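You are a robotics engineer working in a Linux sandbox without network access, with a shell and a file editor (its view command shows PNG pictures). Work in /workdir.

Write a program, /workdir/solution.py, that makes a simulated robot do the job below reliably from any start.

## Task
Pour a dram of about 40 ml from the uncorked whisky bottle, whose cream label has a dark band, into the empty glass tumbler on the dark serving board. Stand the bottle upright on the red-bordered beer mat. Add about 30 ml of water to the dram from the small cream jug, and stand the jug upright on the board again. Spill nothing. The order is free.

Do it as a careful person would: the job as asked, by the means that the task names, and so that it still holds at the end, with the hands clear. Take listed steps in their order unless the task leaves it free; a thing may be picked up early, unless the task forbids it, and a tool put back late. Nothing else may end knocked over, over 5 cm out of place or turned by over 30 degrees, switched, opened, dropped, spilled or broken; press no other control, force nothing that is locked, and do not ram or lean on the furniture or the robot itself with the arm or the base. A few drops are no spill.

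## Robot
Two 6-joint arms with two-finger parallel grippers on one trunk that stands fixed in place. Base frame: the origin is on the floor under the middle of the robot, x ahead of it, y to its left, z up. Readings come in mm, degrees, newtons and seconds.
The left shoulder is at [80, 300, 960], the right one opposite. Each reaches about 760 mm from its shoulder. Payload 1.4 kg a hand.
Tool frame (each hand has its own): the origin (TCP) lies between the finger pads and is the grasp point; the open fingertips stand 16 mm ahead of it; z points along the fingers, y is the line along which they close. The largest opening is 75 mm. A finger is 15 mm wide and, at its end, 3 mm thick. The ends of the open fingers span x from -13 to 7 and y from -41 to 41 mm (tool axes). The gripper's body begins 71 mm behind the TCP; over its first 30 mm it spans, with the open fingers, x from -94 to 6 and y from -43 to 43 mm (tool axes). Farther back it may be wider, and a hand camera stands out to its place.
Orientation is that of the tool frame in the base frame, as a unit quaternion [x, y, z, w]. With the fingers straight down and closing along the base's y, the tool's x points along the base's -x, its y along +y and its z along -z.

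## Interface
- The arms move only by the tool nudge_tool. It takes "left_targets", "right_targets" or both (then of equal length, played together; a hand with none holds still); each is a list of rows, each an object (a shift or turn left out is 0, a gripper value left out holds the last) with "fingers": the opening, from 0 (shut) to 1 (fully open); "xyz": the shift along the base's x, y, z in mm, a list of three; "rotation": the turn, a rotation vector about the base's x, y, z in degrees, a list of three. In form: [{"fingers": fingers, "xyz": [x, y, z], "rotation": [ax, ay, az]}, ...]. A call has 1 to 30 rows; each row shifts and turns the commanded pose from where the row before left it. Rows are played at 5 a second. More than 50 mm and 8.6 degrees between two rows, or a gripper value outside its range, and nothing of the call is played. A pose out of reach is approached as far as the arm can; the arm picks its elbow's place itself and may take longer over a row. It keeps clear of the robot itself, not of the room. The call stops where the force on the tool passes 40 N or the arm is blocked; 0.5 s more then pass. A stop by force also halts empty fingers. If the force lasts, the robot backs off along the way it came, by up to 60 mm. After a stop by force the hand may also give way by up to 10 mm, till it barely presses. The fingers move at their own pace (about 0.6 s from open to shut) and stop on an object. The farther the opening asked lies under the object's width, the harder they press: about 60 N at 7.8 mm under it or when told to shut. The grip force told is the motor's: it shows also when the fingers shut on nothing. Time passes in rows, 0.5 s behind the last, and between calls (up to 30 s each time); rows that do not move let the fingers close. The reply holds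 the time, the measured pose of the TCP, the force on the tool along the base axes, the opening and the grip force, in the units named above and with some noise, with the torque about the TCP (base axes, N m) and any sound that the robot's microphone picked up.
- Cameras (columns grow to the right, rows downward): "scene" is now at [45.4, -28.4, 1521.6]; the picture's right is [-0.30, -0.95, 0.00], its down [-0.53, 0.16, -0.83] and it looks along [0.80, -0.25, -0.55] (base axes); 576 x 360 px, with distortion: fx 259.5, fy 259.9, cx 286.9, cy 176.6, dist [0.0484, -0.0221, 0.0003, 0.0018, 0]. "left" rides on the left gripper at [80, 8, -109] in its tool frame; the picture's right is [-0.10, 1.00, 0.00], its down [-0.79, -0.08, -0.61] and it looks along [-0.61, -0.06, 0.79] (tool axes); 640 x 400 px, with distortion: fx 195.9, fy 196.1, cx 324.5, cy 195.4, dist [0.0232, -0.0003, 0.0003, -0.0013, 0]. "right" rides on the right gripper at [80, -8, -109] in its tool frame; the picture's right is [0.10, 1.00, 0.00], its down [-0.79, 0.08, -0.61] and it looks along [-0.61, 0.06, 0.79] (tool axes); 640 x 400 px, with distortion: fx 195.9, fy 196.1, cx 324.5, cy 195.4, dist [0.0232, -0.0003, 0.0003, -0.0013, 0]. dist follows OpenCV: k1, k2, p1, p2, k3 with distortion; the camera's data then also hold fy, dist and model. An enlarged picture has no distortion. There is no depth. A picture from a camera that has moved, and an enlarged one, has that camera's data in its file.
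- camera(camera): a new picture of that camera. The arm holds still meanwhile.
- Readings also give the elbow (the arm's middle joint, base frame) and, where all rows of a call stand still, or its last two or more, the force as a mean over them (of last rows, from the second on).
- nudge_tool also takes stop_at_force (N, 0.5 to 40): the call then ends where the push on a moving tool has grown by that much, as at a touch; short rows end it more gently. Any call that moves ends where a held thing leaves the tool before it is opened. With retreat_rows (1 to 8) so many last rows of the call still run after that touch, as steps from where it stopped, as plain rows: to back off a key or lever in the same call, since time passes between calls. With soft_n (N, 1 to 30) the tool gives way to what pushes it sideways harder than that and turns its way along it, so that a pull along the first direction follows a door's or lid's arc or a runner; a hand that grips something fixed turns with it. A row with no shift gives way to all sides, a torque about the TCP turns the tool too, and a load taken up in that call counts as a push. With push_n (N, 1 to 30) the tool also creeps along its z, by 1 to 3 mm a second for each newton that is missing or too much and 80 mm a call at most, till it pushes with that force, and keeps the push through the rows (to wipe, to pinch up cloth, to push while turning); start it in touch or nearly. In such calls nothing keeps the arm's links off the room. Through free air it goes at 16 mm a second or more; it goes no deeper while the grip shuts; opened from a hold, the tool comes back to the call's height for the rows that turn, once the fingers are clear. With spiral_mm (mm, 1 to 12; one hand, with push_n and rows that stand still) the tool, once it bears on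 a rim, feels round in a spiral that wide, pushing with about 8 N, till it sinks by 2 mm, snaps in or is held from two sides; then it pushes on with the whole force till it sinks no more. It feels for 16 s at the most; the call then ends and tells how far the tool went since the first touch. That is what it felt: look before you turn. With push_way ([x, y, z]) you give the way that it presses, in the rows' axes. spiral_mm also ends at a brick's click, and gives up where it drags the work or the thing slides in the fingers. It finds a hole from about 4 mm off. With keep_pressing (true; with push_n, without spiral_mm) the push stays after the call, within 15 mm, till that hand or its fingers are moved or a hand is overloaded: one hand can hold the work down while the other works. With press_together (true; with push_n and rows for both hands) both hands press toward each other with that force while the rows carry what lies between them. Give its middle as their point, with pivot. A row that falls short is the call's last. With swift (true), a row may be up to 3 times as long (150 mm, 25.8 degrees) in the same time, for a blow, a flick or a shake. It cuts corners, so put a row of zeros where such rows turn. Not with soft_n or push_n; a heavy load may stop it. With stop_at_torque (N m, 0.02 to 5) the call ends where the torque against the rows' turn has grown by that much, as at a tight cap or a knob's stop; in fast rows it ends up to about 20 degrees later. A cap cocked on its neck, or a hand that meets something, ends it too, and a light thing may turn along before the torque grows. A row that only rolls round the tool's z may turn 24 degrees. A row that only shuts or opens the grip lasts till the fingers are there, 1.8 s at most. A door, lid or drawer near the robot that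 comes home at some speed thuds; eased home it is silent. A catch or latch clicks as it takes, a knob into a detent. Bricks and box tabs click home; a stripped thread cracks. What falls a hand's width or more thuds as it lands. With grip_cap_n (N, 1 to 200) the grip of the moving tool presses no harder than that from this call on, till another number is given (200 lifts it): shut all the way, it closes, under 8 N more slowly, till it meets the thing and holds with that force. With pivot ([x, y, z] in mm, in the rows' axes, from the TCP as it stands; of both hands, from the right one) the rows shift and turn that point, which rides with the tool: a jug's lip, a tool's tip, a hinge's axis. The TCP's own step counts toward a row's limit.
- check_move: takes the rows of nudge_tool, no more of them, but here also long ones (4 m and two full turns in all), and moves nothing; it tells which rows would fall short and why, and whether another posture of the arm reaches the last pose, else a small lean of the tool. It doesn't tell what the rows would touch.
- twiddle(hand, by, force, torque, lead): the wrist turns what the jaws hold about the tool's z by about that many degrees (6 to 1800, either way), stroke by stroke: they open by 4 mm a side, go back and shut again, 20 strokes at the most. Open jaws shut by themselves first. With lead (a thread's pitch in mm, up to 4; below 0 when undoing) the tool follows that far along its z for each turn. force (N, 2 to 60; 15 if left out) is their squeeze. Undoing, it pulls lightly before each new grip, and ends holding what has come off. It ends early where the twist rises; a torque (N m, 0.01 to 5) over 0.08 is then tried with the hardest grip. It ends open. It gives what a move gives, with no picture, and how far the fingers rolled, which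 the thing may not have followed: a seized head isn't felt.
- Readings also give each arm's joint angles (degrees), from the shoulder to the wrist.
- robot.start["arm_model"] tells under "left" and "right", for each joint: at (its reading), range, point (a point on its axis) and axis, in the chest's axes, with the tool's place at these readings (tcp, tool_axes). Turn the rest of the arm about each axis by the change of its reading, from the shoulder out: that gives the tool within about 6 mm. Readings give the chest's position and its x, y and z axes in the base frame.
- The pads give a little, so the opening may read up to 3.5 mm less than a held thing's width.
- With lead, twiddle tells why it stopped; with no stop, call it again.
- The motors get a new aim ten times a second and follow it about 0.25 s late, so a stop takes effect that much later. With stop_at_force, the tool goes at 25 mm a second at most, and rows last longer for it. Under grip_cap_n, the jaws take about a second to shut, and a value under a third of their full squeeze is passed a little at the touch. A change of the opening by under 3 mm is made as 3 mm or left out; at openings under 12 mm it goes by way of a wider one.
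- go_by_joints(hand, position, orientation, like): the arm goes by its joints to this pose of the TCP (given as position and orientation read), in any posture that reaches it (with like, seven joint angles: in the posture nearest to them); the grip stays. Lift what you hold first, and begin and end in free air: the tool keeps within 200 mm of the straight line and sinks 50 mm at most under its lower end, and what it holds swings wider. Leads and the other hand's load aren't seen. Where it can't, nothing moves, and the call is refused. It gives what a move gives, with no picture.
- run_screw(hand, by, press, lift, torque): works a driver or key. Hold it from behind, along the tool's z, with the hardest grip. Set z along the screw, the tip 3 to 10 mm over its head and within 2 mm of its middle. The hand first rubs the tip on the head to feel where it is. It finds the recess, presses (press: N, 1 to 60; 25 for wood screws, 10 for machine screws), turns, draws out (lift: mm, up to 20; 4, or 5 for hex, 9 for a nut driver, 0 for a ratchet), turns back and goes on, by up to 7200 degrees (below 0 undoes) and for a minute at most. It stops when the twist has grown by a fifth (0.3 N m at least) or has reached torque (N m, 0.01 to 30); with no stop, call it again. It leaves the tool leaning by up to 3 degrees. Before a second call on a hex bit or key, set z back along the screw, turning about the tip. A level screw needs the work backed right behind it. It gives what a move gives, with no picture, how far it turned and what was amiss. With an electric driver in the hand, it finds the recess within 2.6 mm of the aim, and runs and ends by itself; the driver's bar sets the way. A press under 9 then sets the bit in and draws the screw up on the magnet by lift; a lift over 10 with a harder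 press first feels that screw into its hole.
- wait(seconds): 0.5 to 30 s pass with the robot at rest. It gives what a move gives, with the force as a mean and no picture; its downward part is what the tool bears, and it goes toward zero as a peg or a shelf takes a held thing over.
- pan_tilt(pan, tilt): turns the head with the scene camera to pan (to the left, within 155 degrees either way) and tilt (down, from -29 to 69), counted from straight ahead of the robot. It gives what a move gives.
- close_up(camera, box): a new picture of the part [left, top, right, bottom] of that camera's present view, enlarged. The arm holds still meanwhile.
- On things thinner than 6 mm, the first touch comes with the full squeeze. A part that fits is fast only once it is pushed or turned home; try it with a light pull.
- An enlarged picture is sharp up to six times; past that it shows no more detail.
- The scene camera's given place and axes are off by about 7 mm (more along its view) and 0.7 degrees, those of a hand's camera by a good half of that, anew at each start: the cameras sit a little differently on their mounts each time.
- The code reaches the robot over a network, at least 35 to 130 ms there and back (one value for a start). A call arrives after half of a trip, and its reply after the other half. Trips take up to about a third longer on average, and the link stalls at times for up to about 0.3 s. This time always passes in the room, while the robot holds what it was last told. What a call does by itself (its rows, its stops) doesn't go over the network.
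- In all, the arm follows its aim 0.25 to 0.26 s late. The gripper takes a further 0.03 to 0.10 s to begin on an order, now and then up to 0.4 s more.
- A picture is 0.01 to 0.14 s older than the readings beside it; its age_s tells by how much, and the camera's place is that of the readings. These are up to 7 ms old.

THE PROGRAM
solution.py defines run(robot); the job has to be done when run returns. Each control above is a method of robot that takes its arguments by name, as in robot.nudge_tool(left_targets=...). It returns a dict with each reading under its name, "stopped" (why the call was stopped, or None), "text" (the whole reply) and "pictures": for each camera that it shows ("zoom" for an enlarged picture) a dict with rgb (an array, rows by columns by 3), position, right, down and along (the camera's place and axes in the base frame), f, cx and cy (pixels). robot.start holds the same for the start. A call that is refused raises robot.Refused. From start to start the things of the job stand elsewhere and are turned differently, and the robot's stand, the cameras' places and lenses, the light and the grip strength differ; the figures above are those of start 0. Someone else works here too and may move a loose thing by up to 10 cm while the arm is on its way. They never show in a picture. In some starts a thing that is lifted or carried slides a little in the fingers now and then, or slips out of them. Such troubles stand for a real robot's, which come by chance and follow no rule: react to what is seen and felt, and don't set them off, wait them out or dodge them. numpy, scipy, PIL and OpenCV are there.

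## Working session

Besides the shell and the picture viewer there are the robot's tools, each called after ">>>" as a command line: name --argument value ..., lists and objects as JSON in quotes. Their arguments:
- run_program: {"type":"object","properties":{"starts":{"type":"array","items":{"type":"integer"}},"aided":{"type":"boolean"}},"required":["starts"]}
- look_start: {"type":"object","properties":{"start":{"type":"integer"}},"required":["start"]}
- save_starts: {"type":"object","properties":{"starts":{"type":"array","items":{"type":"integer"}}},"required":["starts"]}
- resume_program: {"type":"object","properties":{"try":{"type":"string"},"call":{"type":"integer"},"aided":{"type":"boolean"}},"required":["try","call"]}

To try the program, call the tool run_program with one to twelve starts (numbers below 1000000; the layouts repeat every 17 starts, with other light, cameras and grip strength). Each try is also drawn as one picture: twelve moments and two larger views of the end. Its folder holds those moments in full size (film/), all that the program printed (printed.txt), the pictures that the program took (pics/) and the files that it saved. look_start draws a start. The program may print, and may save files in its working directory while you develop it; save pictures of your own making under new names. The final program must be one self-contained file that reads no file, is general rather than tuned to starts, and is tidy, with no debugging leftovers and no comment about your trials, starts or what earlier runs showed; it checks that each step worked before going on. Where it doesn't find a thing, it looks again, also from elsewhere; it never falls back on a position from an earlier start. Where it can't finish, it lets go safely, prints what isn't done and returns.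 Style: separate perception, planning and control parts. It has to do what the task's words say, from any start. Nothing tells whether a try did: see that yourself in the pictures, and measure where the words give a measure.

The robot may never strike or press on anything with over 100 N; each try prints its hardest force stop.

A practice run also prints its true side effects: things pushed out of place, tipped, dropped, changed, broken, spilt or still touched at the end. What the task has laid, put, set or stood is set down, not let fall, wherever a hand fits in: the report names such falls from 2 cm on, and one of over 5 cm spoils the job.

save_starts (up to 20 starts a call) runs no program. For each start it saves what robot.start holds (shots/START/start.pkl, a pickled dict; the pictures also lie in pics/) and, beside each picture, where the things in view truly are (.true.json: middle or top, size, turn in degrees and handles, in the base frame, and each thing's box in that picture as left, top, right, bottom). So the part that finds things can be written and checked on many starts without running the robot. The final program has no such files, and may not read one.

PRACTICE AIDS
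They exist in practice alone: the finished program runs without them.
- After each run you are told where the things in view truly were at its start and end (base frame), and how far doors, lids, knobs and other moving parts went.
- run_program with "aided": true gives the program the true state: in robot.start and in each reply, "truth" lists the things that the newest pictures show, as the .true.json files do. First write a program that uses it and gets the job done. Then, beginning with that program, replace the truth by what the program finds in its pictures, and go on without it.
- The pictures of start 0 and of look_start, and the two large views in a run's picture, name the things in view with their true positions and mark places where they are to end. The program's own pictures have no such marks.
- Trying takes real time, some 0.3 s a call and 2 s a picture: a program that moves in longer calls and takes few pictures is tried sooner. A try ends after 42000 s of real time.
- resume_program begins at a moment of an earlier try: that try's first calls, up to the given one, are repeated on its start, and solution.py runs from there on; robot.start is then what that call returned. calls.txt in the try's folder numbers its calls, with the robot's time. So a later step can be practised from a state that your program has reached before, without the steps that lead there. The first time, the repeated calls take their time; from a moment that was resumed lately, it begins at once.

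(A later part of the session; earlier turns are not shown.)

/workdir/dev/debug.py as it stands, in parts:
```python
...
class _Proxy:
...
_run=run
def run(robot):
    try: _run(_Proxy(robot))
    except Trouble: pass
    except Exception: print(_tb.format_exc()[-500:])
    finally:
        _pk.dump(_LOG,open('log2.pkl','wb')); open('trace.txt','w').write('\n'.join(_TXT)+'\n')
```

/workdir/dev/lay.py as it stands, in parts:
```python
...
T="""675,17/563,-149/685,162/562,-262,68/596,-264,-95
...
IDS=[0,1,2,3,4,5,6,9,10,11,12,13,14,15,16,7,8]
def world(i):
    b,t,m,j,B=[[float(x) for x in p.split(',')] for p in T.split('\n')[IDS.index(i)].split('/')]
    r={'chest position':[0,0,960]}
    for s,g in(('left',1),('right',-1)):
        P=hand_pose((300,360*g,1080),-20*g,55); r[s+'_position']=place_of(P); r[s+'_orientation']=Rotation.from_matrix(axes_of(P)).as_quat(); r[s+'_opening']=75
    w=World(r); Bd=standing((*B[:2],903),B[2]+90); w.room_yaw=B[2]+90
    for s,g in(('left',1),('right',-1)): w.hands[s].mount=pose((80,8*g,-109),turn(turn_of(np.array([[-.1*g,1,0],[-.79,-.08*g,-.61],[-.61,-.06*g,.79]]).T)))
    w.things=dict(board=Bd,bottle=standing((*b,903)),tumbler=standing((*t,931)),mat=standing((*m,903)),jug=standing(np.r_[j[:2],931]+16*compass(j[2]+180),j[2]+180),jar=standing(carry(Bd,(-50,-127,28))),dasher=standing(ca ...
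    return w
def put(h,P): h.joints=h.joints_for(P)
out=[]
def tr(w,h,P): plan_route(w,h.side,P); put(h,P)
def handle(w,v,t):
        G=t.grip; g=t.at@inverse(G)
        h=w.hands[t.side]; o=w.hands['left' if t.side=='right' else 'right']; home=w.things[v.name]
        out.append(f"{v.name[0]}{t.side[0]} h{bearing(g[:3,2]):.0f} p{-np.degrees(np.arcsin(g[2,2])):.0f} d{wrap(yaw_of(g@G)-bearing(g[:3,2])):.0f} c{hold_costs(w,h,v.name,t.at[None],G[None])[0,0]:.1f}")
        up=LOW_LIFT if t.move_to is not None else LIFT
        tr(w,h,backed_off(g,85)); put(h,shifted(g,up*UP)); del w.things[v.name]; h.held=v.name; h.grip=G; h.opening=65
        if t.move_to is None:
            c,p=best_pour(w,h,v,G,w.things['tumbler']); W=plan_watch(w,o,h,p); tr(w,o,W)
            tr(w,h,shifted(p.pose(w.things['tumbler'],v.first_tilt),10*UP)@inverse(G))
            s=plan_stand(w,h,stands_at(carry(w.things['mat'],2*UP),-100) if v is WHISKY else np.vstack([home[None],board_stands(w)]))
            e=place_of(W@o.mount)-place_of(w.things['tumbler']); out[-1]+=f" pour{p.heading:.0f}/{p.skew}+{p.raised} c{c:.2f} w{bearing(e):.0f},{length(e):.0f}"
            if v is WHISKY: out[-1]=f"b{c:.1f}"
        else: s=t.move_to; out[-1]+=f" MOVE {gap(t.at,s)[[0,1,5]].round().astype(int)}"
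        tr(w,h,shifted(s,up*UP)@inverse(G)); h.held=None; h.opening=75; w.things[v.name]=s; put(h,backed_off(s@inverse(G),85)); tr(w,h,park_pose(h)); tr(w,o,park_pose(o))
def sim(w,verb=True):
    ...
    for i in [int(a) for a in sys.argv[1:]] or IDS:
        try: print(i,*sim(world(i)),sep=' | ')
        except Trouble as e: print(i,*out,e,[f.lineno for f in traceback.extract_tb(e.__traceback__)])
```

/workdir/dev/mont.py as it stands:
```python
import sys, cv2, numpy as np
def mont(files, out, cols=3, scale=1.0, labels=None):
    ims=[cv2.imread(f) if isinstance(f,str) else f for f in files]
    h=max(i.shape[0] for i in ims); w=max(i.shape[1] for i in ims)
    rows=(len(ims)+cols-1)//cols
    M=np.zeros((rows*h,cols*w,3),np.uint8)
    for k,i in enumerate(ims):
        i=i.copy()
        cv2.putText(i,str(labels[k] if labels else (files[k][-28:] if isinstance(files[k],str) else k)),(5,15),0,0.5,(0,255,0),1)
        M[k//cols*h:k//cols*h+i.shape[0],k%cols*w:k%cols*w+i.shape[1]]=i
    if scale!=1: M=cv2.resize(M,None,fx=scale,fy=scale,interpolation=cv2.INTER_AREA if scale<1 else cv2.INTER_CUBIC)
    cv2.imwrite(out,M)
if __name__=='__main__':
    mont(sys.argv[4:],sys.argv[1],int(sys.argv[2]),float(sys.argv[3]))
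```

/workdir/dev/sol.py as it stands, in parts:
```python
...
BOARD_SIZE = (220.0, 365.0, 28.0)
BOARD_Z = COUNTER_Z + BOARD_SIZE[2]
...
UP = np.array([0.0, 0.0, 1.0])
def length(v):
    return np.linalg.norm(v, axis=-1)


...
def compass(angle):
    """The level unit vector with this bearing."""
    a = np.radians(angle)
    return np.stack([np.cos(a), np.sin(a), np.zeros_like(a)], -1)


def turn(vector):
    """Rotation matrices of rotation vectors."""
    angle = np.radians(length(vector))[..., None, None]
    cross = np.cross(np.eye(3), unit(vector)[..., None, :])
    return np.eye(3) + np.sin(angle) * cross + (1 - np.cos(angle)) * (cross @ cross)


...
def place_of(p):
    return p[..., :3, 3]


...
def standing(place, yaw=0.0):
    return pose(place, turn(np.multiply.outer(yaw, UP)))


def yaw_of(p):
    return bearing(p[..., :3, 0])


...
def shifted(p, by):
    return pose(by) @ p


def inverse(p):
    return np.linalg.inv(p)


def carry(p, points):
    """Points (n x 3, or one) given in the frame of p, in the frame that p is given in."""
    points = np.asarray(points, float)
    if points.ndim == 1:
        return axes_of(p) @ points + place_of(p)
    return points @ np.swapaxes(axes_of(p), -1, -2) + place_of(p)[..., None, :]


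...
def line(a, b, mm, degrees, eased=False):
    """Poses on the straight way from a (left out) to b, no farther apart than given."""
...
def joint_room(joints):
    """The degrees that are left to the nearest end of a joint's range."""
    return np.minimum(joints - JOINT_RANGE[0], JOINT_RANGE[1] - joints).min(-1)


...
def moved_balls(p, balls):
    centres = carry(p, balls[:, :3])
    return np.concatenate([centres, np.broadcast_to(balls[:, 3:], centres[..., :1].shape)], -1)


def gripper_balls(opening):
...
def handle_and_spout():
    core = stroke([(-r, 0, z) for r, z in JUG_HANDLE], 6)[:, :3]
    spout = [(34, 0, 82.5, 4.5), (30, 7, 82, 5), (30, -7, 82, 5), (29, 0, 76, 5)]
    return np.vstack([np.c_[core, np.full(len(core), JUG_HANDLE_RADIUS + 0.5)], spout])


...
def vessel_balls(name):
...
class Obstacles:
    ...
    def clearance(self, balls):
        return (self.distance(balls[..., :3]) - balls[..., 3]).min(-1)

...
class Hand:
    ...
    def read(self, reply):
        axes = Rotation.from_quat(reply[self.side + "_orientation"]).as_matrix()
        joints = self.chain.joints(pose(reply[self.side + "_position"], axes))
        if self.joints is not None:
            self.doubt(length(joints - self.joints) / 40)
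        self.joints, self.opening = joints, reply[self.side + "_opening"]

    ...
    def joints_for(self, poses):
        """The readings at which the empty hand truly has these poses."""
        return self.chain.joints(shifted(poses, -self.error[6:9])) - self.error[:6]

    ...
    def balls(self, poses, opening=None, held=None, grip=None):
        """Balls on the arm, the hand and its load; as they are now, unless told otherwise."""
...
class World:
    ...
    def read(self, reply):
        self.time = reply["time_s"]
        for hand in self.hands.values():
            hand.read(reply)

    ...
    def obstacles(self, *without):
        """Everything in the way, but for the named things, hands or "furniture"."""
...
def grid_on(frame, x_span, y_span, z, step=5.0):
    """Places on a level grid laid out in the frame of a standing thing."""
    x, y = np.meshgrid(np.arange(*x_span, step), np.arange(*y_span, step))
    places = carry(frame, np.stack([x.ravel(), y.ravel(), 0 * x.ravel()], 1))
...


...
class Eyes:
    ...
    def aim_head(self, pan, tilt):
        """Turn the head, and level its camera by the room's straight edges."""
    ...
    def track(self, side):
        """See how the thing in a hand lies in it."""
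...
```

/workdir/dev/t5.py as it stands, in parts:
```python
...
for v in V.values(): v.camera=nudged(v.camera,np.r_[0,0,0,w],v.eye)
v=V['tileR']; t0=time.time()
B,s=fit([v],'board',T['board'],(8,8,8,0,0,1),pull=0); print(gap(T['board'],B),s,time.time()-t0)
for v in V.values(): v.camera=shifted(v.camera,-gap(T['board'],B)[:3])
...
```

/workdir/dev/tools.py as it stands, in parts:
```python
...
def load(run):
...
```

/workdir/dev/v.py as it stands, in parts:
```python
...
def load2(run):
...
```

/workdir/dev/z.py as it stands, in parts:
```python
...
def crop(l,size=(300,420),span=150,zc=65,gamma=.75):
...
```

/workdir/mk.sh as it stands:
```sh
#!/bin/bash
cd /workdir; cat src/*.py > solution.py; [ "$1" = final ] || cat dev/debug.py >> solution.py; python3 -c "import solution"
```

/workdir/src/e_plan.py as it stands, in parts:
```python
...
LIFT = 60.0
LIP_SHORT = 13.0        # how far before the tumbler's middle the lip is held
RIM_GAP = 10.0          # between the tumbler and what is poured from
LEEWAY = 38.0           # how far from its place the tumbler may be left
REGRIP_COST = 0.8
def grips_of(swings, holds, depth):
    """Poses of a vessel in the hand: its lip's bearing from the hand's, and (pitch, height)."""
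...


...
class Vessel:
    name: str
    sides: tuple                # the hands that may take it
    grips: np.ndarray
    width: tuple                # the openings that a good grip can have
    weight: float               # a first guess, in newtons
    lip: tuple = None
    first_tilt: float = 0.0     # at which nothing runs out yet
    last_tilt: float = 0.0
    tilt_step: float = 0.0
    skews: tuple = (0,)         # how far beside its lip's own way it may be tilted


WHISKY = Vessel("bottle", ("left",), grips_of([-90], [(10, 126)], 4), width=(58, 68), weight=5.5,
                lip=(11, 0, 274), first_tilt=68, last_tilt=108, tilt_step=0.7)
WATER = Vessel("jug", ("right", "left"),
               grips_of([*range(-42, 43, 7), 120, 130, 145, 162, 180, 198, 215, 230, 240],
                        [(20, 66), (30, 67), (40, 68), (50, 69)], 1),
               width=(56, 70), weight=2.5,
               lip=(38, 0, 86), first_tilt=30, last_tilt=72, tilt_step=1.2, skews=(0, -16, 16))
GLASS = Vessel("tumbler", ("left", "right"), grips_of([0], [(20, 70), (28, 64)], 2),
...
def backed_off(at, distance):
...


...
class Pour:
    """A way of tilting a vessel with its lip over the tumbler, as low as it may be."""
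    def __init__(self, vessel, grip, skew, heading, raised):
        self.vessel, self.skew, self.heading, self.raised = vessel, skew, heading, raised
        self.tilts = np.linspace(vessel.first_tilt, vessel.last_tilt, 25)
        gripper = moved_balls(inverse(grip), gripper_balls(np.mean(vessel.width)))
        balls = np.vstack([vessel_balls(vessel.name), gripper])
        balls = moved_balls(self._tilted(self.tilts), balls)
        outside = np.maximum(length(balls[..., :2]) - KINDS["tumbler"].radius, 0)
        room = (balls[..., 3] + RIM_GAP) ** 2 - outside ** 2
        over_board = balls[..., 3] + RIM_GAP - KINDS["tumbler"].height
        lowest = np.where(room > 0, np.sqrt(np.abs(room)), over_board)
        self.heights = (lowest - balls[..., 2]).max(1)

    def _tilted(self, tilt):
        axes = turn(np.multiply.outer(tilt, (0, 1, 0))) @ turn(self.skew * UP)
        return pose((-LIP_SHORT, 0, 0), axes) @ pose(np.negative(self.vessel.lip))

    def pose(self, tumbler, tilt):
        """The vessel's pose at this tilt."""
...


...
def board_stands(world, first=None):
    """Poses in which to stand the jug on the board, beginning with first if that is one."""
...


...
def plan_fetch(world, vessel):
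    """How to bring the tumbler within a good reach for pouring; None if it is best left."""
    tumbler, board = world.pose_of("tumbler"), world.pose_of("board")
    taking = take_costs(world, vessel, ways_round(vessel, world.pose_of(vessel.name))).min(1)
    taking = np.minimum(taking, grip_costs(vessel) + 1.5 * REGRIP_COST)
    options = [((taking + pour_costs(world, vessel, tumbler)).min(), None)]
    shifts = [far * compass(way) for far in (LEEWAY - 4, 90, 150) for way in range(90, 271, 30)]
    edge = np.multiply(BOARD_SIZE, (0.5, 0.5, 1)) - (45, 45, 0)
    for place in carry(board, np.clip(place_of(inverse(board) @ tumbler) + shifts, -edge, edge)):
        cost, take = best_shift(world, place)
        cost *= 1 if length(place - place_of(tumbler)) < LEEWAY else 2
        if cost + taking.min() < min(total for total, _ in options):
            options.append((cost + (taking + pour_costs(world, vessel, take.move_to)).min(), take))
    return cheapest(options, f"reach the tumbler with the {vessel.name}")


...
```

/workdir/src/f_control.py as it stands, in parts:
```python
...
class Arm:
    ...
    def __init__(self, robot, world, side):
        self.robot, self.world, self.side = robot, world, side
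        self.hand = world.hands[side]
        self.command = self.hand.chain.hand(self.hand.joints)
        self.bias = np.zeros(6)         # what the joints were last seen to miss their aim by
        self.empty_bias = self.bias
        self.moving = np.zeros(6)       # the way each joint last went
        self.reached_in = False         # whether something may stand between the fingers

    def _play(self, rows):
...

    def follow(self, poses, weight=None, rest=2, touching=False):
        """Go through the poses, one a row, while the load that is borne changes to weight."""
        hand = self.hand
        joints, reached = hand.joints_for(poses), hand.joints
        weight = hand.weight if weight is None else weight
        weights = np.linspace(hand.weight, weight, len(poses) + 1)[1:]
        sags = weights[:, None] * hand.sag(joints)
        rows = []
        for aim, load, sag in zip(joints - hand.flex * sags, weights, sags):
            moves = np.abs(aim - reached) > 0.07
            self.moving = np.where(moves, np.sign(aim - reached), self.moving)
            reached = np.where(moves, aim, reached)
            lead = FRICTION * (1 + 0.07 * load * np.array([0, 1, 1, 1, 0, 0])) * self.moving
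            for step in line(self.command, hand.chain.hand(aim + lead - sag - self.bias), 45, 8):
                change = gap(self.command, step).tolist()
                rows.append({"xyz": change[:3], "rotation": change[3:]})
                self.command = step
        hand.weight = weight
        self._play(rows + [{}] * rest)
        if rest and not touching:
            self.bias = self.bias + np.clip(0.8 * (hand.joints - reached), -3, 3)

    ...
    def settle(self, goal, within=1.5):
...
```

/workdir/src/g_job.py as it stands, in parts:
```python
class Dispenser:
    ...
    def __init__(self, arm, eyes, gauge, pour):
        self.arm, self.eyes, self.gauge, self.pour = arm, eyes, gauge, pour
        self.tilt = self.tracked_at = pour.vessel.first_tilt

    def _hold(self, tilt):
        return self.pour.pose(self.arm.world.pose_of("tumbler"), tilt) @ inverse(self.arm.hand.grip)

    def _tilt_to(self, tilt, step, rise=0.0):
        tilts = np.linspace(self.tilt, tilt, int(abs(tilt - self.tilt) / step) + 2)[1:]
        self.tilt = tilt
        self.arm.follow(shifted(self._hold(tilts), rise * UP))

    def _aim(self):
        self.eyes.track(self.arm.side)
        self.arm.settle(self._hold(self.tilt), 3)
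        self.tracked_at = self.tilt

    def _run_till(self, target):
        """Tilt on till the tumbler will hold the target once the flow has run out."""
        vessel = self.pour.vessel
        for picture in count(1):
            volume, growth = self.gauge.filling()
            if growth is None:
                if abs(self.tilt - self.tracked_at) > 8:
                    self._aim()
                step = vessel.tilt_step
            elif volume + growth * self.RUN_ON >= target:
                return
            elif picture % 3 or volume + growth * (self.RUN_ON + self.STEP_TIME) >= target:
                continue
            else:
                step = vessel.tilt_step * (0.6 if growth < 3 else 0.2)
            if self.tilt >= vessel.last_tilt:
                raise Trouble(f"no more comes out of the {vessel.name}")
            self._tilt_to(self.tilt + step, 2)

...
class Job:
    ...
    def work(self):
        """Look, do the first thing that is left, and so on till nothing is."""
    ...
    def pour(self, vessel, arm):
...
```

```bash
cd /workdir; grep -n "^ *[0-9]* *[0-9.]* >" runs/017_start4/trace.txt | cut -d: -f2 | tr '\n' ';'; echo; python3 - <<'E'
import re
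def sub(f,a,b):
    s=open(f).read(); assert s.count(a)==1,(f,a,s.count(a)); open(f,'w').write(s.replace(a,b))
f='src/e_plan.py'
sub(f,'''LIP_SHORT = 13.0        # how far before the tumbler's middle the lip is held
RIM_GAP = 10.0          # between the tumbler and what is poured from
''','')
sub(f,'''    lip: tuple = None
''','''    lip: tuple = None
    lip_short: float = 0.0      # how far before the tumbler's middle the lip is held
    rim_gap: float = 0.0        # that is kept from the tumbler
''')
sub(f,'''lip=(11, 0, 274), first_tilt=68, last_tilt=108, tilt_step=0.7)''','''lip=(11, 0, 274), lip_short=13, rim_gap=10,
                first_tilt=68, last_tilt=108, tilt_step=0.7)''')
sub(f,'''width=(56, 70), weight=2.5,
               lip=(38, 0, 86), first_tilt=30''','''width=(56, 70), weight=3.0, lip=(32, 0, 86), lip_short=6, rim_gap=7,
               first_tilt=30''')
sub(f,'''        room = (balls[..., 3] + RIM_GAP) ** 2 - outside ** 2
        over_board = balls[..., 3] + RIM_GAP -''','''        room = (balls[..., 3] + vessel.rim_gap) ** 2 - outside ** 2
        over_board = balls[..., 3] + vessel.rim_gap -''')
sub(f,'''        axes = turn(np.multiply.outer(tilt, (0, 1, 0))) @ turn(self.skew * UP)
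        return pose((-LIP_SHORT, 0, 0), axes) @ pose(np.negative(self.vessel.lip))''','''        lip = pose((-self.vessel.lip_short, 0, 0), turn(np.multiply.outer(tilt, (0, 1, 0))))
        return lip @ standing(np.negative(self.vessel.lip), self.skew)''')
f='src/f_control.py'
sub(f,'''        self.moving = np.zeros(6)       # the way each joint last went
''','''        self.moving = np.zeros(6)       # the way each joint last went
        self.aim = self.hand.joints
''')
sub(f,'''rest=2, touching=False):
        """Go through the poses, one a row, while the load that is borne changes to weight."""
        hand = self.hand
        joints, reached = hand.joints_for(poses), hand.joints
''','''rest=2, touching=False, gently=False):
        """Go through the poses, one a row, while the load that is borne changes to weight.

        A gentle move goes on from the last aim, and makes up only slowly for missing that.
        """
        hand = self.hand
        joints, reached = hand.joints_for(poses), self.aim if gently else hand.joints
''')
sub(f,'''        hand.weight = weight
        self._play(rows + [{}] * rest)
        if rest and not touching:
            self.bias = self.bias + np.clip(0.8 * (hand.joints - reached), -3, 3)''','''        hand.weight, self.aim = weight, reached
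        self._play(rows + [{}] * rest)
        gain = 0.12 if gently else 0.8 if rest and not touching else 0.0
        self.bias = self.bias + np.clip(gain * (hand.joints - reached), -3, 3)''')
f='src/g_job.py'
sub(f,'''        self.tilt = self.tracked_at = pour.vessel.first_tilt
''','''        self.tilt = self.tracked_at = pour.vessel.first_tilt
        self.goal = arm.hand.pose
''')
sub(f,'''        self.tilt = tilt
        self.arm.follow(shifted(self._hold(tilts), rise * UP))

    def _aim(self):
        self.eyes.track(self.arm.side)
        self.arm.settle(self._hold(self.tilt), 3)
        self.tracked_at = self.tilt
''','''        self.tilt = tilt
        self._glide(shifted(self._hold(tilts), rise * UP))

    def _glide(self, poses):
        self.goal = poses[-1]
        self.arm.follow(poses, rest=0, gently=True)

    def _aim(self):
        self.eyes.track(self.arm.side)
        self._glide(line(self.goal, self._hold(self.tilt), 1, 0.5, eased=True))
        self.tracked_at = self.tilt
''')
sub(f,'self._tilt_to(self.tilt + step, 2)','self._tilt_to(self.tilt + step, step / 2.5)')
f='dev/debug.py'
sub(f,'''    try: _run(_Proxy(robot))
''','''    try:
        P=_Proxy(robot)
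        if robot.start.get('time_s',1)>0:
            P.start=dict(P.wait(seconds=.5),pictures={c:P.camera(camera=c)['pictures'][c] for c in('scene','left','right')})
            J=Job(P); J.poured.add(WHISKY); J.eyes.aim_head(0,42); J.work()
        else: _run(P)
''')
E
cat > dev/ed.py <<'E'
def sub(f,a,b,n=1):
    f='/workdir/'+f; s=open(f).read(); assert s.count(a)==n,(f,a,s.count(a)); open(f,'w').write(s.replace(a,b))
def cut(f,a,b,new):
    f='/workdir/'+f; s=open(f).read(); assert s.count(a)==1,(f,a,s.count(a)); i=s.index(a); j=s.index(b,i) if b else len(s); open(f,'w').write(s[:i]+new+s[j:])
E
./mk.sh; sed -n 232,245p runs/017_start4/calls.txt | cut -c1-100
```

```text
  0    0.0 > look_round; 10   10.1 > pick_up; 21   27.9 > grip; 29   36.3 > pour;221  161.7 > put_away;221  161.7 > stand;230  170.8 > set_down;235  183.0 > release;238  188.7 > look_round;246  196.2 > pick_up;258  215.8 > grip;266  224.2 > pour;400  305.1 > put_away;400  305.1 > stand;405  309.7 > set_down;413  325.5 > release;416  330.9 > look_round;
232 177.1 s nudge_tool
233 178.5 s nudge_tool
234 180.3 s nudge_tool
235 183.0 s nudge_tool
236 183.8 s nudge_tool
237 185.3 s nudge_tool
238 188.7 s nudge_tool
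239 192.6 s nudge_tool
240 196.2 s nudge_tool
241 196.2 s close_up
242 196.3 s close_up
243 196.4 s close_up
244 196.5 s close_up
245 200.0 s camera
```

>>> resume_program --try "017_start4" --call 240

```text
start 4: the program ran to its end; ended at 343 s after 193 calls; force stops 0; side effects: none; picture: runs/018_start4/film.png
truly, at the start (base frame, mm): 
truly, at the end (base frame, mm): whisky bottle middle [535.0, 203.0, 1042.0], turned 136.0 degrees; medium tumbler middle [555.0, -79.0, 975.0], turned -103.0 degrees; beer mat middle [539.0, 203.0, 904.0], turned 28.0 degrees; water jug middle [541.0, -207.0, 974.0], turned -132.0 degrees; serving board top [592.0, -200.0, 931.0], turned -89.0 degrees; glass jar middle [545.0, -328.0, 1006.0], turned -89.0 degrees; cork stopper middle [531.0, 314.0, 919.0], turned -89.0 degrees; serving board middle [592.0, -200.0, 917.0], turned -89.0 degrees; dasher top middle [641.0, -136.0, 1034.0], turned -89.0 degrees; dasher bottle middle [641.0, -136.0, 978.0], turned -89.0 degrees
truly, parts that move: top bar drawer slides from 0 (shut) to 415 (open) mm: 0 at the start, 0 to 0 on the way, 0 at the end
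The tumbler holds 72 ml after pouring from the jug.
The dram is poured and watered; the bottle and the jug are put away.
```

```bash
cd /workdir/dev; grep -E " (take|pour|watch|calm) " ../runs/018_start4/trace.txt | cut -c1-120; awk '/> pour/{c++} /> put_away/{c++} c==1' ../runs/018_start4/trace.txt | grep "follow right" | sed 's/.*miss \[//; s/\].*//' | awk '{printf "%s,%s,%s ",$1,$2,$3}'; echo
cat > acc.py <<'E'
from z import *
# acc.py runglob... : per pour: a frame in the middle, what moved (summed), last frame
ims=[];labs=[]
for run in sorted(sum((glob.glob('/workdir/runs/'+a) for a in sys.argv[2:]),[])):
    L=load2(os.path.basename(run)); segs=[]
    for l in L:
        if l['tag'].endswith('__init__'): segs.append([])
        elif l['tag'].endswith(('filling','calm')): segs[-1].append(l)
    for S in segs:
        held=[h['held'] for h in pickle.loads(S[0]['world'])['hands'].values() if h['held']][0]
        if held[0] not in sys.argv[1]: continue
        C=np.array([crop(l,(300,380),190,62) for l in S]).astype(np.float32)
        D=np.minimum(np.abs(C[1:-1]-C[:-2]).max(-1),np.abs(C[1:-1]-C[2:]).max(-1))
        k=np.argsort((D>25).sum((1,2)))[-3]+1
        A=np.clip((D>22).sum(0)*50,0,255); B=C[k].copy()*.7; B[...,2]=np.maximum(B[...,2],A)
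        ims+=[x.astype(np.uint8) for x in(C[k],B,C[-1])]; labs+=[run[14:],'','']
mont(ims,'m1.png',min(6,len(ims)),1,labs)
E
python3 acc.py j 017_start4 018_start4; python3 pl.py 018_start4
```

```text
 12  198.8 take right [ 560.9 -198.7  997.5] h25 p30 d 28  dt 0.29
 31  224.8 pour 96.00 -16 [69.6 52.6 43.1 34.5 27.6 22.  17.3] dt 0.01
 31  224.8 watch [ 412.6   41.  1062.6] h-42 p22 dt 0.40
 55  246.0 calm 41.38
 66  255.0 calm 41.38
172  308.1 calm 72.16
0.3,0.,0. 0.7,-0.1,4.5 -0.7,0.4,-1.1 1.2,1.5,-3.1 1.5,1.1,-2.1 -0.7,1.,0.4 -0.6,0.6,1.5 -0.6,0.5,2.1 -0.9,1.4,-0.2 0.,0.9,2.4 -0.8,0.,2.5 -0.8,-0.3,0.3 0.1,0.5,-0. -0.4,0.5,1. -0.6,-0.4,2.1 -0.3,-0.1,0. 0.4,0.4,0.9 -0.6,-0.1,-0.2 0.6,-0.6,0.5 2.2,1.3,-4.2 1.1,0.4,3.6 -0.2,0.8,0.6 -0.3,0.1,-0.3 -0.7,0.5,0.7 -1.3,-0.1,-0.2 -1.1,-0.3,0. -0.1,-0.7,0.3 0.6,-0.2,1.5 0.5,-0.3,1.7 0.9,0.3,0. 0.3,0.5,0.4 1.4,0.8,0.9 0.8,0.5,0.9 0.8,0.5,1. 0.5,-0.1,1. 1.9,1.,-4.6 0.4,1.3,-5.3 
```

View /workdir/dev/m1.png

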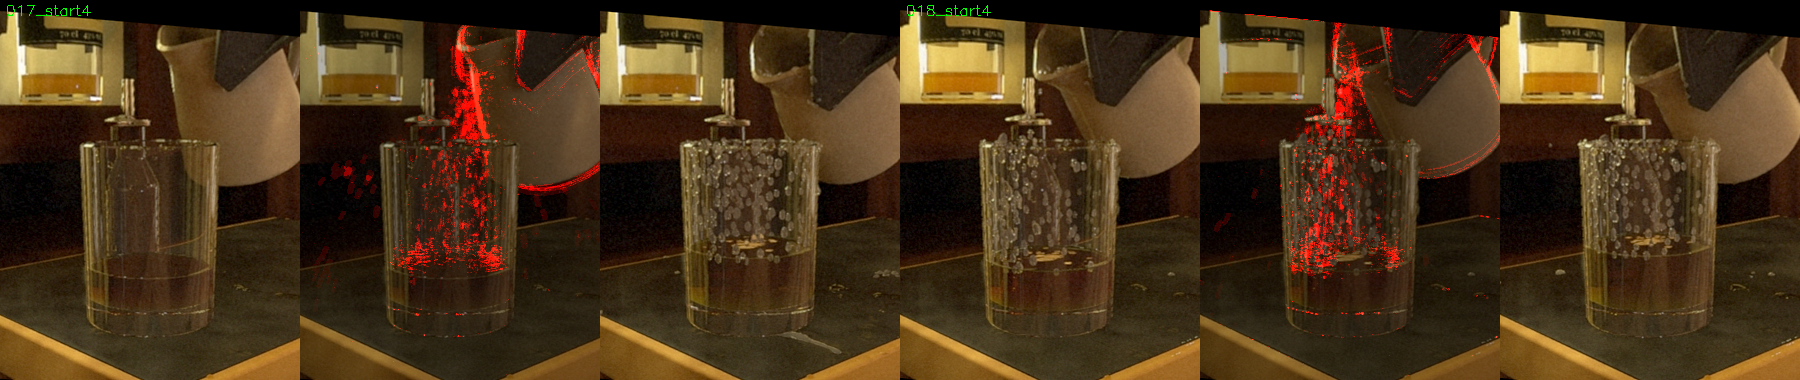

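```bash
cd /workdir/runs; for d in 011* 012* 013* 014* 015* 016* 017* 018*; do echo $d $(stat -c %y $d/film.png | cut -c6-19) calls $(wc -l < $d/calls.txt) last $(tail -1 $d/calls.txt | cut -c1-20) pics $(ls $d/pics/*.png | wc -l) $(ls -t --time-style=+%H:%M -l $d/pics | sed -n '2p;$p' | awk '{printf $6" "}'); done; for d in 004* 005* 006* 007*; do echo -n "$d $(stat -c %y $d/film.png | cut -c12-16) $(tail -1 $d/calls.txt | cut -d' ' -f1,2); "; done
```

```text
011_start5 01-01 00:00:00 calls 96 last 96 62.2 s nudge_tool pics 50 00:00 00:00
012_start2 01-01 00:00:00 calls last pics 3 00:00 00:00
013_start5 01-01 00:00:00 calls 33 last 33 41.5 s nudge_tool pics 20 00:00 00:00
014_start2 01-01 00:00:00 calls 306 last 306 273.5 s camera pics 174 00:00 00:00
014_start4 01-01 00:00:00 calls 286 last 286 267.4 s camera pics 164 00:00 00:00
014_start5 01-01 00:00:00 calls 327 last 327 310.7 s camera pics 179 00:00 00:00
015_start1 01-01 00:00:00 calls 5 last 5 11.0 s close_up pics 5 00:00 00:00
015_start4 01-01 00:00:00 calls 5 last 5 10.3 s close_up pics 5 00:00 00:00
015_start9 01-01 00:00:00 calls 5 last 5 10.3 s close_up pics 5 00:00 00:00
016_start4 01-01 00:00:00 calls 10 last 10 14.5 s camera pics 10 00:00 00:00
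017_start4 01-01 00:00:00 calls 424 last 424 343.4 s camera pics 255 00:00 00:00
018_start4 01-01 00:00:00 calls 433 last 433 342.9 s camera pics 124 00:00 00:00
004_start0 00:00 19 9.9; 004_start1 00:00 19 9.7; 004_start2 00:00 19 8.2; 005_start10 00:00 19 9.2; 005_start11 00:00 19 10.1; 005_start12 00:00 19 9.8; 005_start13 00:00 19 9.8; 005_start14 00:00 19 10.7; 005_start3 00:00 19 10.7; 005_start4 00:00 19 9.2; 005_start5 00:00 19 9.2; 005_start6 00:00 19 9.4; 005_start7 00:00 8 5.9; 005_start8 00:00 19 8.6; 005_start9 00:00 19 9.2; 006_start15 00:00 19 8.9; 006_start16 00:00 19 8.6; 006_start17 00:00 19 10.6; 006_start34 00:00 19 10.8; 007_start5 00:00 12 8.2; bash: 012_start2/calls.txt: No such file or directory
tail: cannot open '012_start2/calls.txt' for reading: No such file or directory
```

```bash
cd /workdir; sed -i 's/lip_short=6, rim_gap=7/lip_short=10, rim_gap=7/' src/e_plan.py; ./mk.sh; cd dev; cat tools.py | head -12; cat > t15.py <<'E'
from lay import *
w=world(4); h=w.hands['right']
holds=[(20,66),(25,70),(30,67),(40,68)]
ds=[21,28,35,42,49]
from dataclasses import replace
V=replace(WATER,grips=grips_of(ds,holds,1))
ears=Obstacles(balls=[handle_and_spout()])
for (d,hd),g in zip(product(ds,holds),V.grips):
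    cl=ears.clearance(moved_balls(backed_off(inverse(g),np.linspace(0,85,18)),gripper_balls(75))).min()
    if cl<0: continue
    o=[]
    for last in(72,66):
      for skew in(0,-16,-30):
        p=Pour(replace(V,last_tilt=last),g,skew,np.arange(0,360,4.)[:,None],0.)
        best=0
        for r in range(500,720,10):
            P=p.pose(standing((60+r,-300,931)),p.tilts[::6])@inverse(g)
            if joint_room(h.joints_for(P)).min(1).max()>4: best=r
        o.append(best)
    print(d,hd,'clear %.1f'%cl,o)
E
sed -i "s/r={'chest position'/r={'time_s':0,'chest position'/" lay.py; OMP_NUM_THREADS=1 python3 t15.py; grep -h "tilt .* is" ../runs/014_start*/trace.txt | awk '$4<66' | wc -l
```

```text
import sys,glob,pickle,os,time,types
import numpy as np, cv2
np.set_printoptions(precision=2,suppress=True,linewidth=200)
src=''.join(open(f).read() for f in sorted(glob.glob('/workdir/src/*.py')))
open('/workdir/dev/sol.py','w').write(src)
import sol
from sol import *
from mont import mont
def load(run):
    run=glob.glob('/workdir/runs/'+run)[0]
    L=pickle.load(open(run+'/log.pkl','rb'))
    files=sorted((f for f in glob.glob(run+'/pics/*.png') if '/000_' not in f),key=lambda f:int(os.path.basename(f).split('_')[0])); k=0
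21 (20, 66) clear 13.0 [0, 550, 600, 0, 550, 600]
21 (25, 70) clear 15.7 [0, 540, 590, 0, 540, 590]
21 (30, 67) clear 16.5 [0, 530, 570, 0, 530, 570]
21 (40, 68) clear 20.4 [0, 0, 530, 0, 0, 530]
28 (20, 66) clear 6.5 [510, 580, 630, 510, 580, 630]
28 (25, 70) clear 9.8 [500, 560, 610, 500, 560, 610]
28 (30, 67) clear 10.6 [0, 550, 590, 0, 550, 590]
28 (40, 68) clear 15.2 [0, 510, 550, 0, 510, 550]
35 (20, 66) clear 0.6 [540, 600, 650, 540, 600, 650]
35 (25, 70) clear 4.3 [530, 590, 630, 530, 590, 630]
35 (30, 67) clear 5.1 [520, 570, 610, 520, 570, 610]
35 (40, 68) clear 10.1 [0, 530, 560, 0, 530, 560]
42 (30, 67) clear 0.3 [540, 590, 620, 540, 590, 620]
42 (40, 68) clear 5.2 [510, 550, 570, 510, 550, 570]
49 (40, 68) clear 0.8 [530, 560, 590, 530, 560, 590]
0
```

```bash
cd /workdir/dev; cat > t16.py <<'E'
from lay import *
import json
for i in sorted(IDS):
    w=world(i); B=inverse(w.things['board'])
    ck=[t for f in glob.glob(f'/workdir/shots/{i}/**/*.true.json',recursive=True) for t in (lambda j:j if isinstance(j,list) else j.get('things',[]))(json.load(open(f))) if 'cork' in t['name']]
    print(i,place_of(w.things['board'])[:2].astype(int),int(w.room_yaw),*[n[0]+str(place_of(B@w.things[n])[:2].round().astype(int)) for n in('tumbler','jug','bottle','mat')],'spout',int(yaw_of(w.things['jug'])),'cork',ck and carry(B,ck[0].get('centre') or ck[0].get('middle'))[:2].astype(int))
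E
python3 t16.py
```

```text
0 [ 596 -264] -5 t[-43 112] j[-39 -16] b[ 54 287] m[ 52 432] spout -112 cork []
1 [ 615 -278] -7 t[-35 130] j[-64  32] b[-79 392] m[ 46 398] spout 83 cork []
2 [ 616 -151] 6 t[-59 140] j[-47   5] b[ 46 319] m[-67 425] spout 83 cork [-49 515]
3 [ 588 -301] -7 t[ 41 145] j[-46   9] b[ 30 281] m[ 61 450] spout 44 cork []
4 [ 592 -200] 1 t[-35 122] j[-39   6] b[-18 283] m[-46 404] spout 51 cork []
5 [ 659 -167] 0 t[-45 144] j[-65  32] b[ 43 284] m[-96 381] spout 90 cork []
6 [ 643 -122] 4 t[ 59 144] j[-69 -21] b[-93 325] m[ 88 339] spout -136 cork []
7 [ 600 -285] -3 t[-22 134] j[-61 -12] b[-15 285] m[ 19 407] spout -95 cork []
8 [ 630 -140] 4 t[ -2 120] j[-49 -42] b[  9 270] m[ -3 391] spout -109 cork []
9 [ 604 -134] 4 t[-22 144] j[-65  33] b[-80 275] m[ 70 409] spout 94 cork [-48 515]
10 [ 627 -266] -6 t[-28 151] j[-42   3] b[-81 298] m[ 95 381] spout 40 cork []
11 [ 673 -125] 7 t[-60 153] j[-64  33] b[ 58 336] m[-69 418] spout 97 cork []
12 [ 610 -177] 4 t[ 79 142] j[-43 133] b[-58 291] m[ 53 316] spout 108 cork []
13 [ 616 -106] 5 t[-32 124] j[-65  33] b[-64 299] m[ 52 314] spout 95 cork []
14 [ 686 -161] 5 t[ 20 142] j[-65   9] b[-11 307] m[ 68 450] spout 92 cork []
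15 [ 601 -264] -4 t[-55 148] j[-57  23] b[ -4 279] m[  2 407] spout 82 cork []
16 [ 629 -154] 3 t[-52 140] j[  6 -37] b[ -6 289] m[ -3 416] spout -175 cork []
```

```bash
cd /workdir/dev; python3 - <<'E'
from ed import *
f='src/e_plan.py'
sub(f,'skews=(0, -16, 16))','skews=(0, -16, 16, -28, 28))')
cut(f,'    shifts = [far * compass(way)','        cost, take = best_shift','''    near = place_of(tumbler) + (LEEWAY - 5) * compass(np.arange(90, 271, 30.0))
    edge = np.multiply(BOARD_SIZE, (0.5, 0.5, 1)) - (42, 42, 0)
    near = carry(board, np.clip(carry(inverse(board), near), -edge, edge))
    for place in [*near, *grid_on(board, (-edge[0], 5), (-edge[1], edge[1]), BOARD_Z, 35)]:
''')
s=open('lay.py').read()
s=s.replace('''    b,t,m,j,B=[[float(x) for x in p.split(',')] for p in T.split('\\n')[IDS.index(i)].split('/')]
''','''    b,t,m,j,B=[[float(x) for x in p.split(',')] for p in T.split('\\n')[IDS.index(i%17)].split('/')]
    R=np.random.default_rng(i); U=R.uniform
    if i>16: B=[U(585,690),U(-305,-100),U(-97,-83)]
''').replace('''    return w
def put''','''    while i>16:
        t,j,b,m=[carry(Bd,p) for p in((U(-62,80),U(110,155),28),(U(-70,10),U(-40,35) if U()<.85 else U(35,135),28),(U(-93,58),U(270,336),0),(U(-96,95),U(314,450),0))]
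        w.things.update(bottle=standing(b),tumbler=standing(t),mat=standing(m),jug=standing(j,U(40,110) if U()<.6 else U(0,360)))
        if length(b-m)>105 and all(w.obstacles('left','right','furniture',n).clearance(moved_balls(w.things[n],vessel_balls(n)))>8 for n in('jug','tumbler')) and t[0]<700 and m[0]<765 and b[0]<705: break
    return w
def put''').replace("np.vstack([home[None],board_stands(w)])","board_stands(w,home)").replace("try: print(i,*sim(world(i)),sep=' | ')","t0=time.time()\n        try: print(i,*sim(world(i)),'%.0fs'%(time.time()-t0),sep=' | ',flush=True)").replace("print(i,*out,e,","print(i,'FAIL',*out,e,")
open('lay.py','w').write(s)
E
export OMP_NUM_THREADS=1; python3 -c "import tools"; (python3 lay.py 0 8 11 3 > /tmp/a & sleep 1; python3 lay.py 12 14 5 6 >/tmp/b; wait); cat /tmp/a /tmp/b
```

```text
0 FAIL b0.4 jr h8 p50 d-120 c1.5 MOVE [-18  18  28] jr h-49 p40 d-35 c0.2 there is no free way to move the right hand [66, 58, 46, 37, 1353, 1119]
8 FAIL b0.4 tl h-32 p28 d0 c0.0 MOVE [-30 -18   0] there is no free way to take the jug [66, 58, 1262, 1119]
11 | b0.3 | jr h55 p40 d42 c0.1 MOVE [  6   0 -37] | jr h32 p20 d28 c0.0 pour114/-28+0 c1.21 w154,337 | 18s
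3 | b0.5 | jr h16 p50 d28 c0.0 MOVE [-13  -7 -56] | jr h16 p20 d-28 c0.0 pour288/28+0 c0.80 w154,398 | 18s
12 FAIL b0.7 tl h-20 p20 d0 c1.5 MOVE [-137 -152    0] there is no free way to move the left hand [66, 57, 51, 37, 1353, 1119]
14 | b0.4 | tr h24 p20 d0 c0.2 MOVE [-88 -10   0] | jr h50 p40 d42 c1.0 MOVE [  8  -8 -44] | jr h20 p20 d28 c0.0 pour108/-28+0 c0.80 w146,337 | tr h24 p20 d0 c0.0 MOVE [88 10  0] | 24s
5 | b0.3 | jr h48 p40 d42 c0.1 MOVE [  7   0 -42] | jr h20 p20 d28 c0.0 pour108/-28+0 c1.07 w146,337 | 17s
6 FAIL b0.5 tl h-32 p20 d0 c0.0 MOVE [-124  -48    0] there is no free way to take the jug [66, 58, 1262, 1119]
```

```bash
cd /workdir/dev; sed -i 's/^def tr(w,h,P): plan_route(w,h.side,P); put(h,P)/def tr(w,h,P):\n    try: plan_route(w,h.side,P)\n    except Trouble:\n        O=w.obstacles(h.side,h.held); L=line(h.pose,P,25,8); print(h.held,place_of(h.pose).round(),h.joints.round(),place_of(P).round(),h.joints_for(P).round(),O.clearance(h.balls(np.array([h.pose,P]))),joint_room(h.joints_for(L)).round(),O.clearance(h.balls(L)).round()); raise\n    put(h,P)/' lay.py; export OMP_NUM_THREADS=1; (python3 lay.py 0 > /tmp/a & sleep 1; python3 lay.py 12 >/tmp/b; wait); cat /tmp/a /tmp/b | grep -v FAIL; python3 -m cProfile -s tottime lay.py 5 | head -22 | cut -c1-130
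```

```text
jug [ 539. -260. 1058.] [ 16.  31. -35.  67. -44.  54.] [ 545. -106. 1087.] [ 19.  40. -59.  72.  -3.  44.] [23.39 10.51] [21. 20. 20. 19. 16. 11.  5.] [ 12.  -8. -13. -15. -13.  -9.  11.]
tumbler [ 681.  -31. 1020.] [-30.  59. -57.  18.   9.  -3.] [ 544. -183. 1020.] [-51.  57. -54.  20.  29. -12.] [ 6.78 19.31] [12. 15. 17. 18. 18. 17. 16. 14. 10.] [ -7. -11. -17. -15. -12. -14.   2.  19.  19.]
5 | b0.3 | jr h48 p40 d42 c0.1 MOVE [  7   0 -42] | jr h20 p20 d28 c0.0 pour108/-28+0 c1.07 w146,337 | 22s
         15650058 function calls (15635347 primitive calls) in 22.777 seconds

   Ordered by: internal time

   ncalls  tottime  percall  cumtime  percall filename:lineno(function)
   273688    3.183    0.000    3.183    0.000 {method 'reduce' of 'numpy.ufunc' objects}
     1885    2.729    0.001    6.487    0.003 sol.py:398(distance)
    73486    1.425    0.000    3.425    0.000 numeric.py:1556(cross)
     2408    1.412    0.001    1.412    0.001 {built-in method scipy.spatial._distance_pybind.cdist_euclidean}
    73473    1.181    0.000    6.149    0.000 sol.py:58(turn)
   211415    1.062    0.000    1.561    0.000 function_base.py:26(linspace)
    12409    0.972    0.000    3.302    0.000 sol.py:169(joints)
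   199290    0.936    0.000    1.885    0.000 _linalg.py:2623(norm)
   440916    0.689    0.000    1.088    0.000 numeric.py:1420(normalize_axis_tuple)
    44379    0.645    0.000    0.734    0.000 sol.py:106(carry)
    11090    0.517    0.000    2.133    0.000 sol.py:349(gripper_balls)
   220458    0.488    0.000    1.793    0.000 numeric.py:1482(moveaxis)
     9773    0.397    0.000    5.982    0.001 sol.py:1126(__init__)
    24519    0.313    0.000    1.082    0.000 sol.py:344(moved_balls)
    86260    0.285    0.000    0.636    0.000 sol.py:71(pose)
   149196    0.235    0.000    0.318    0.000 _twodim_base_impl.py:176(eye)
```

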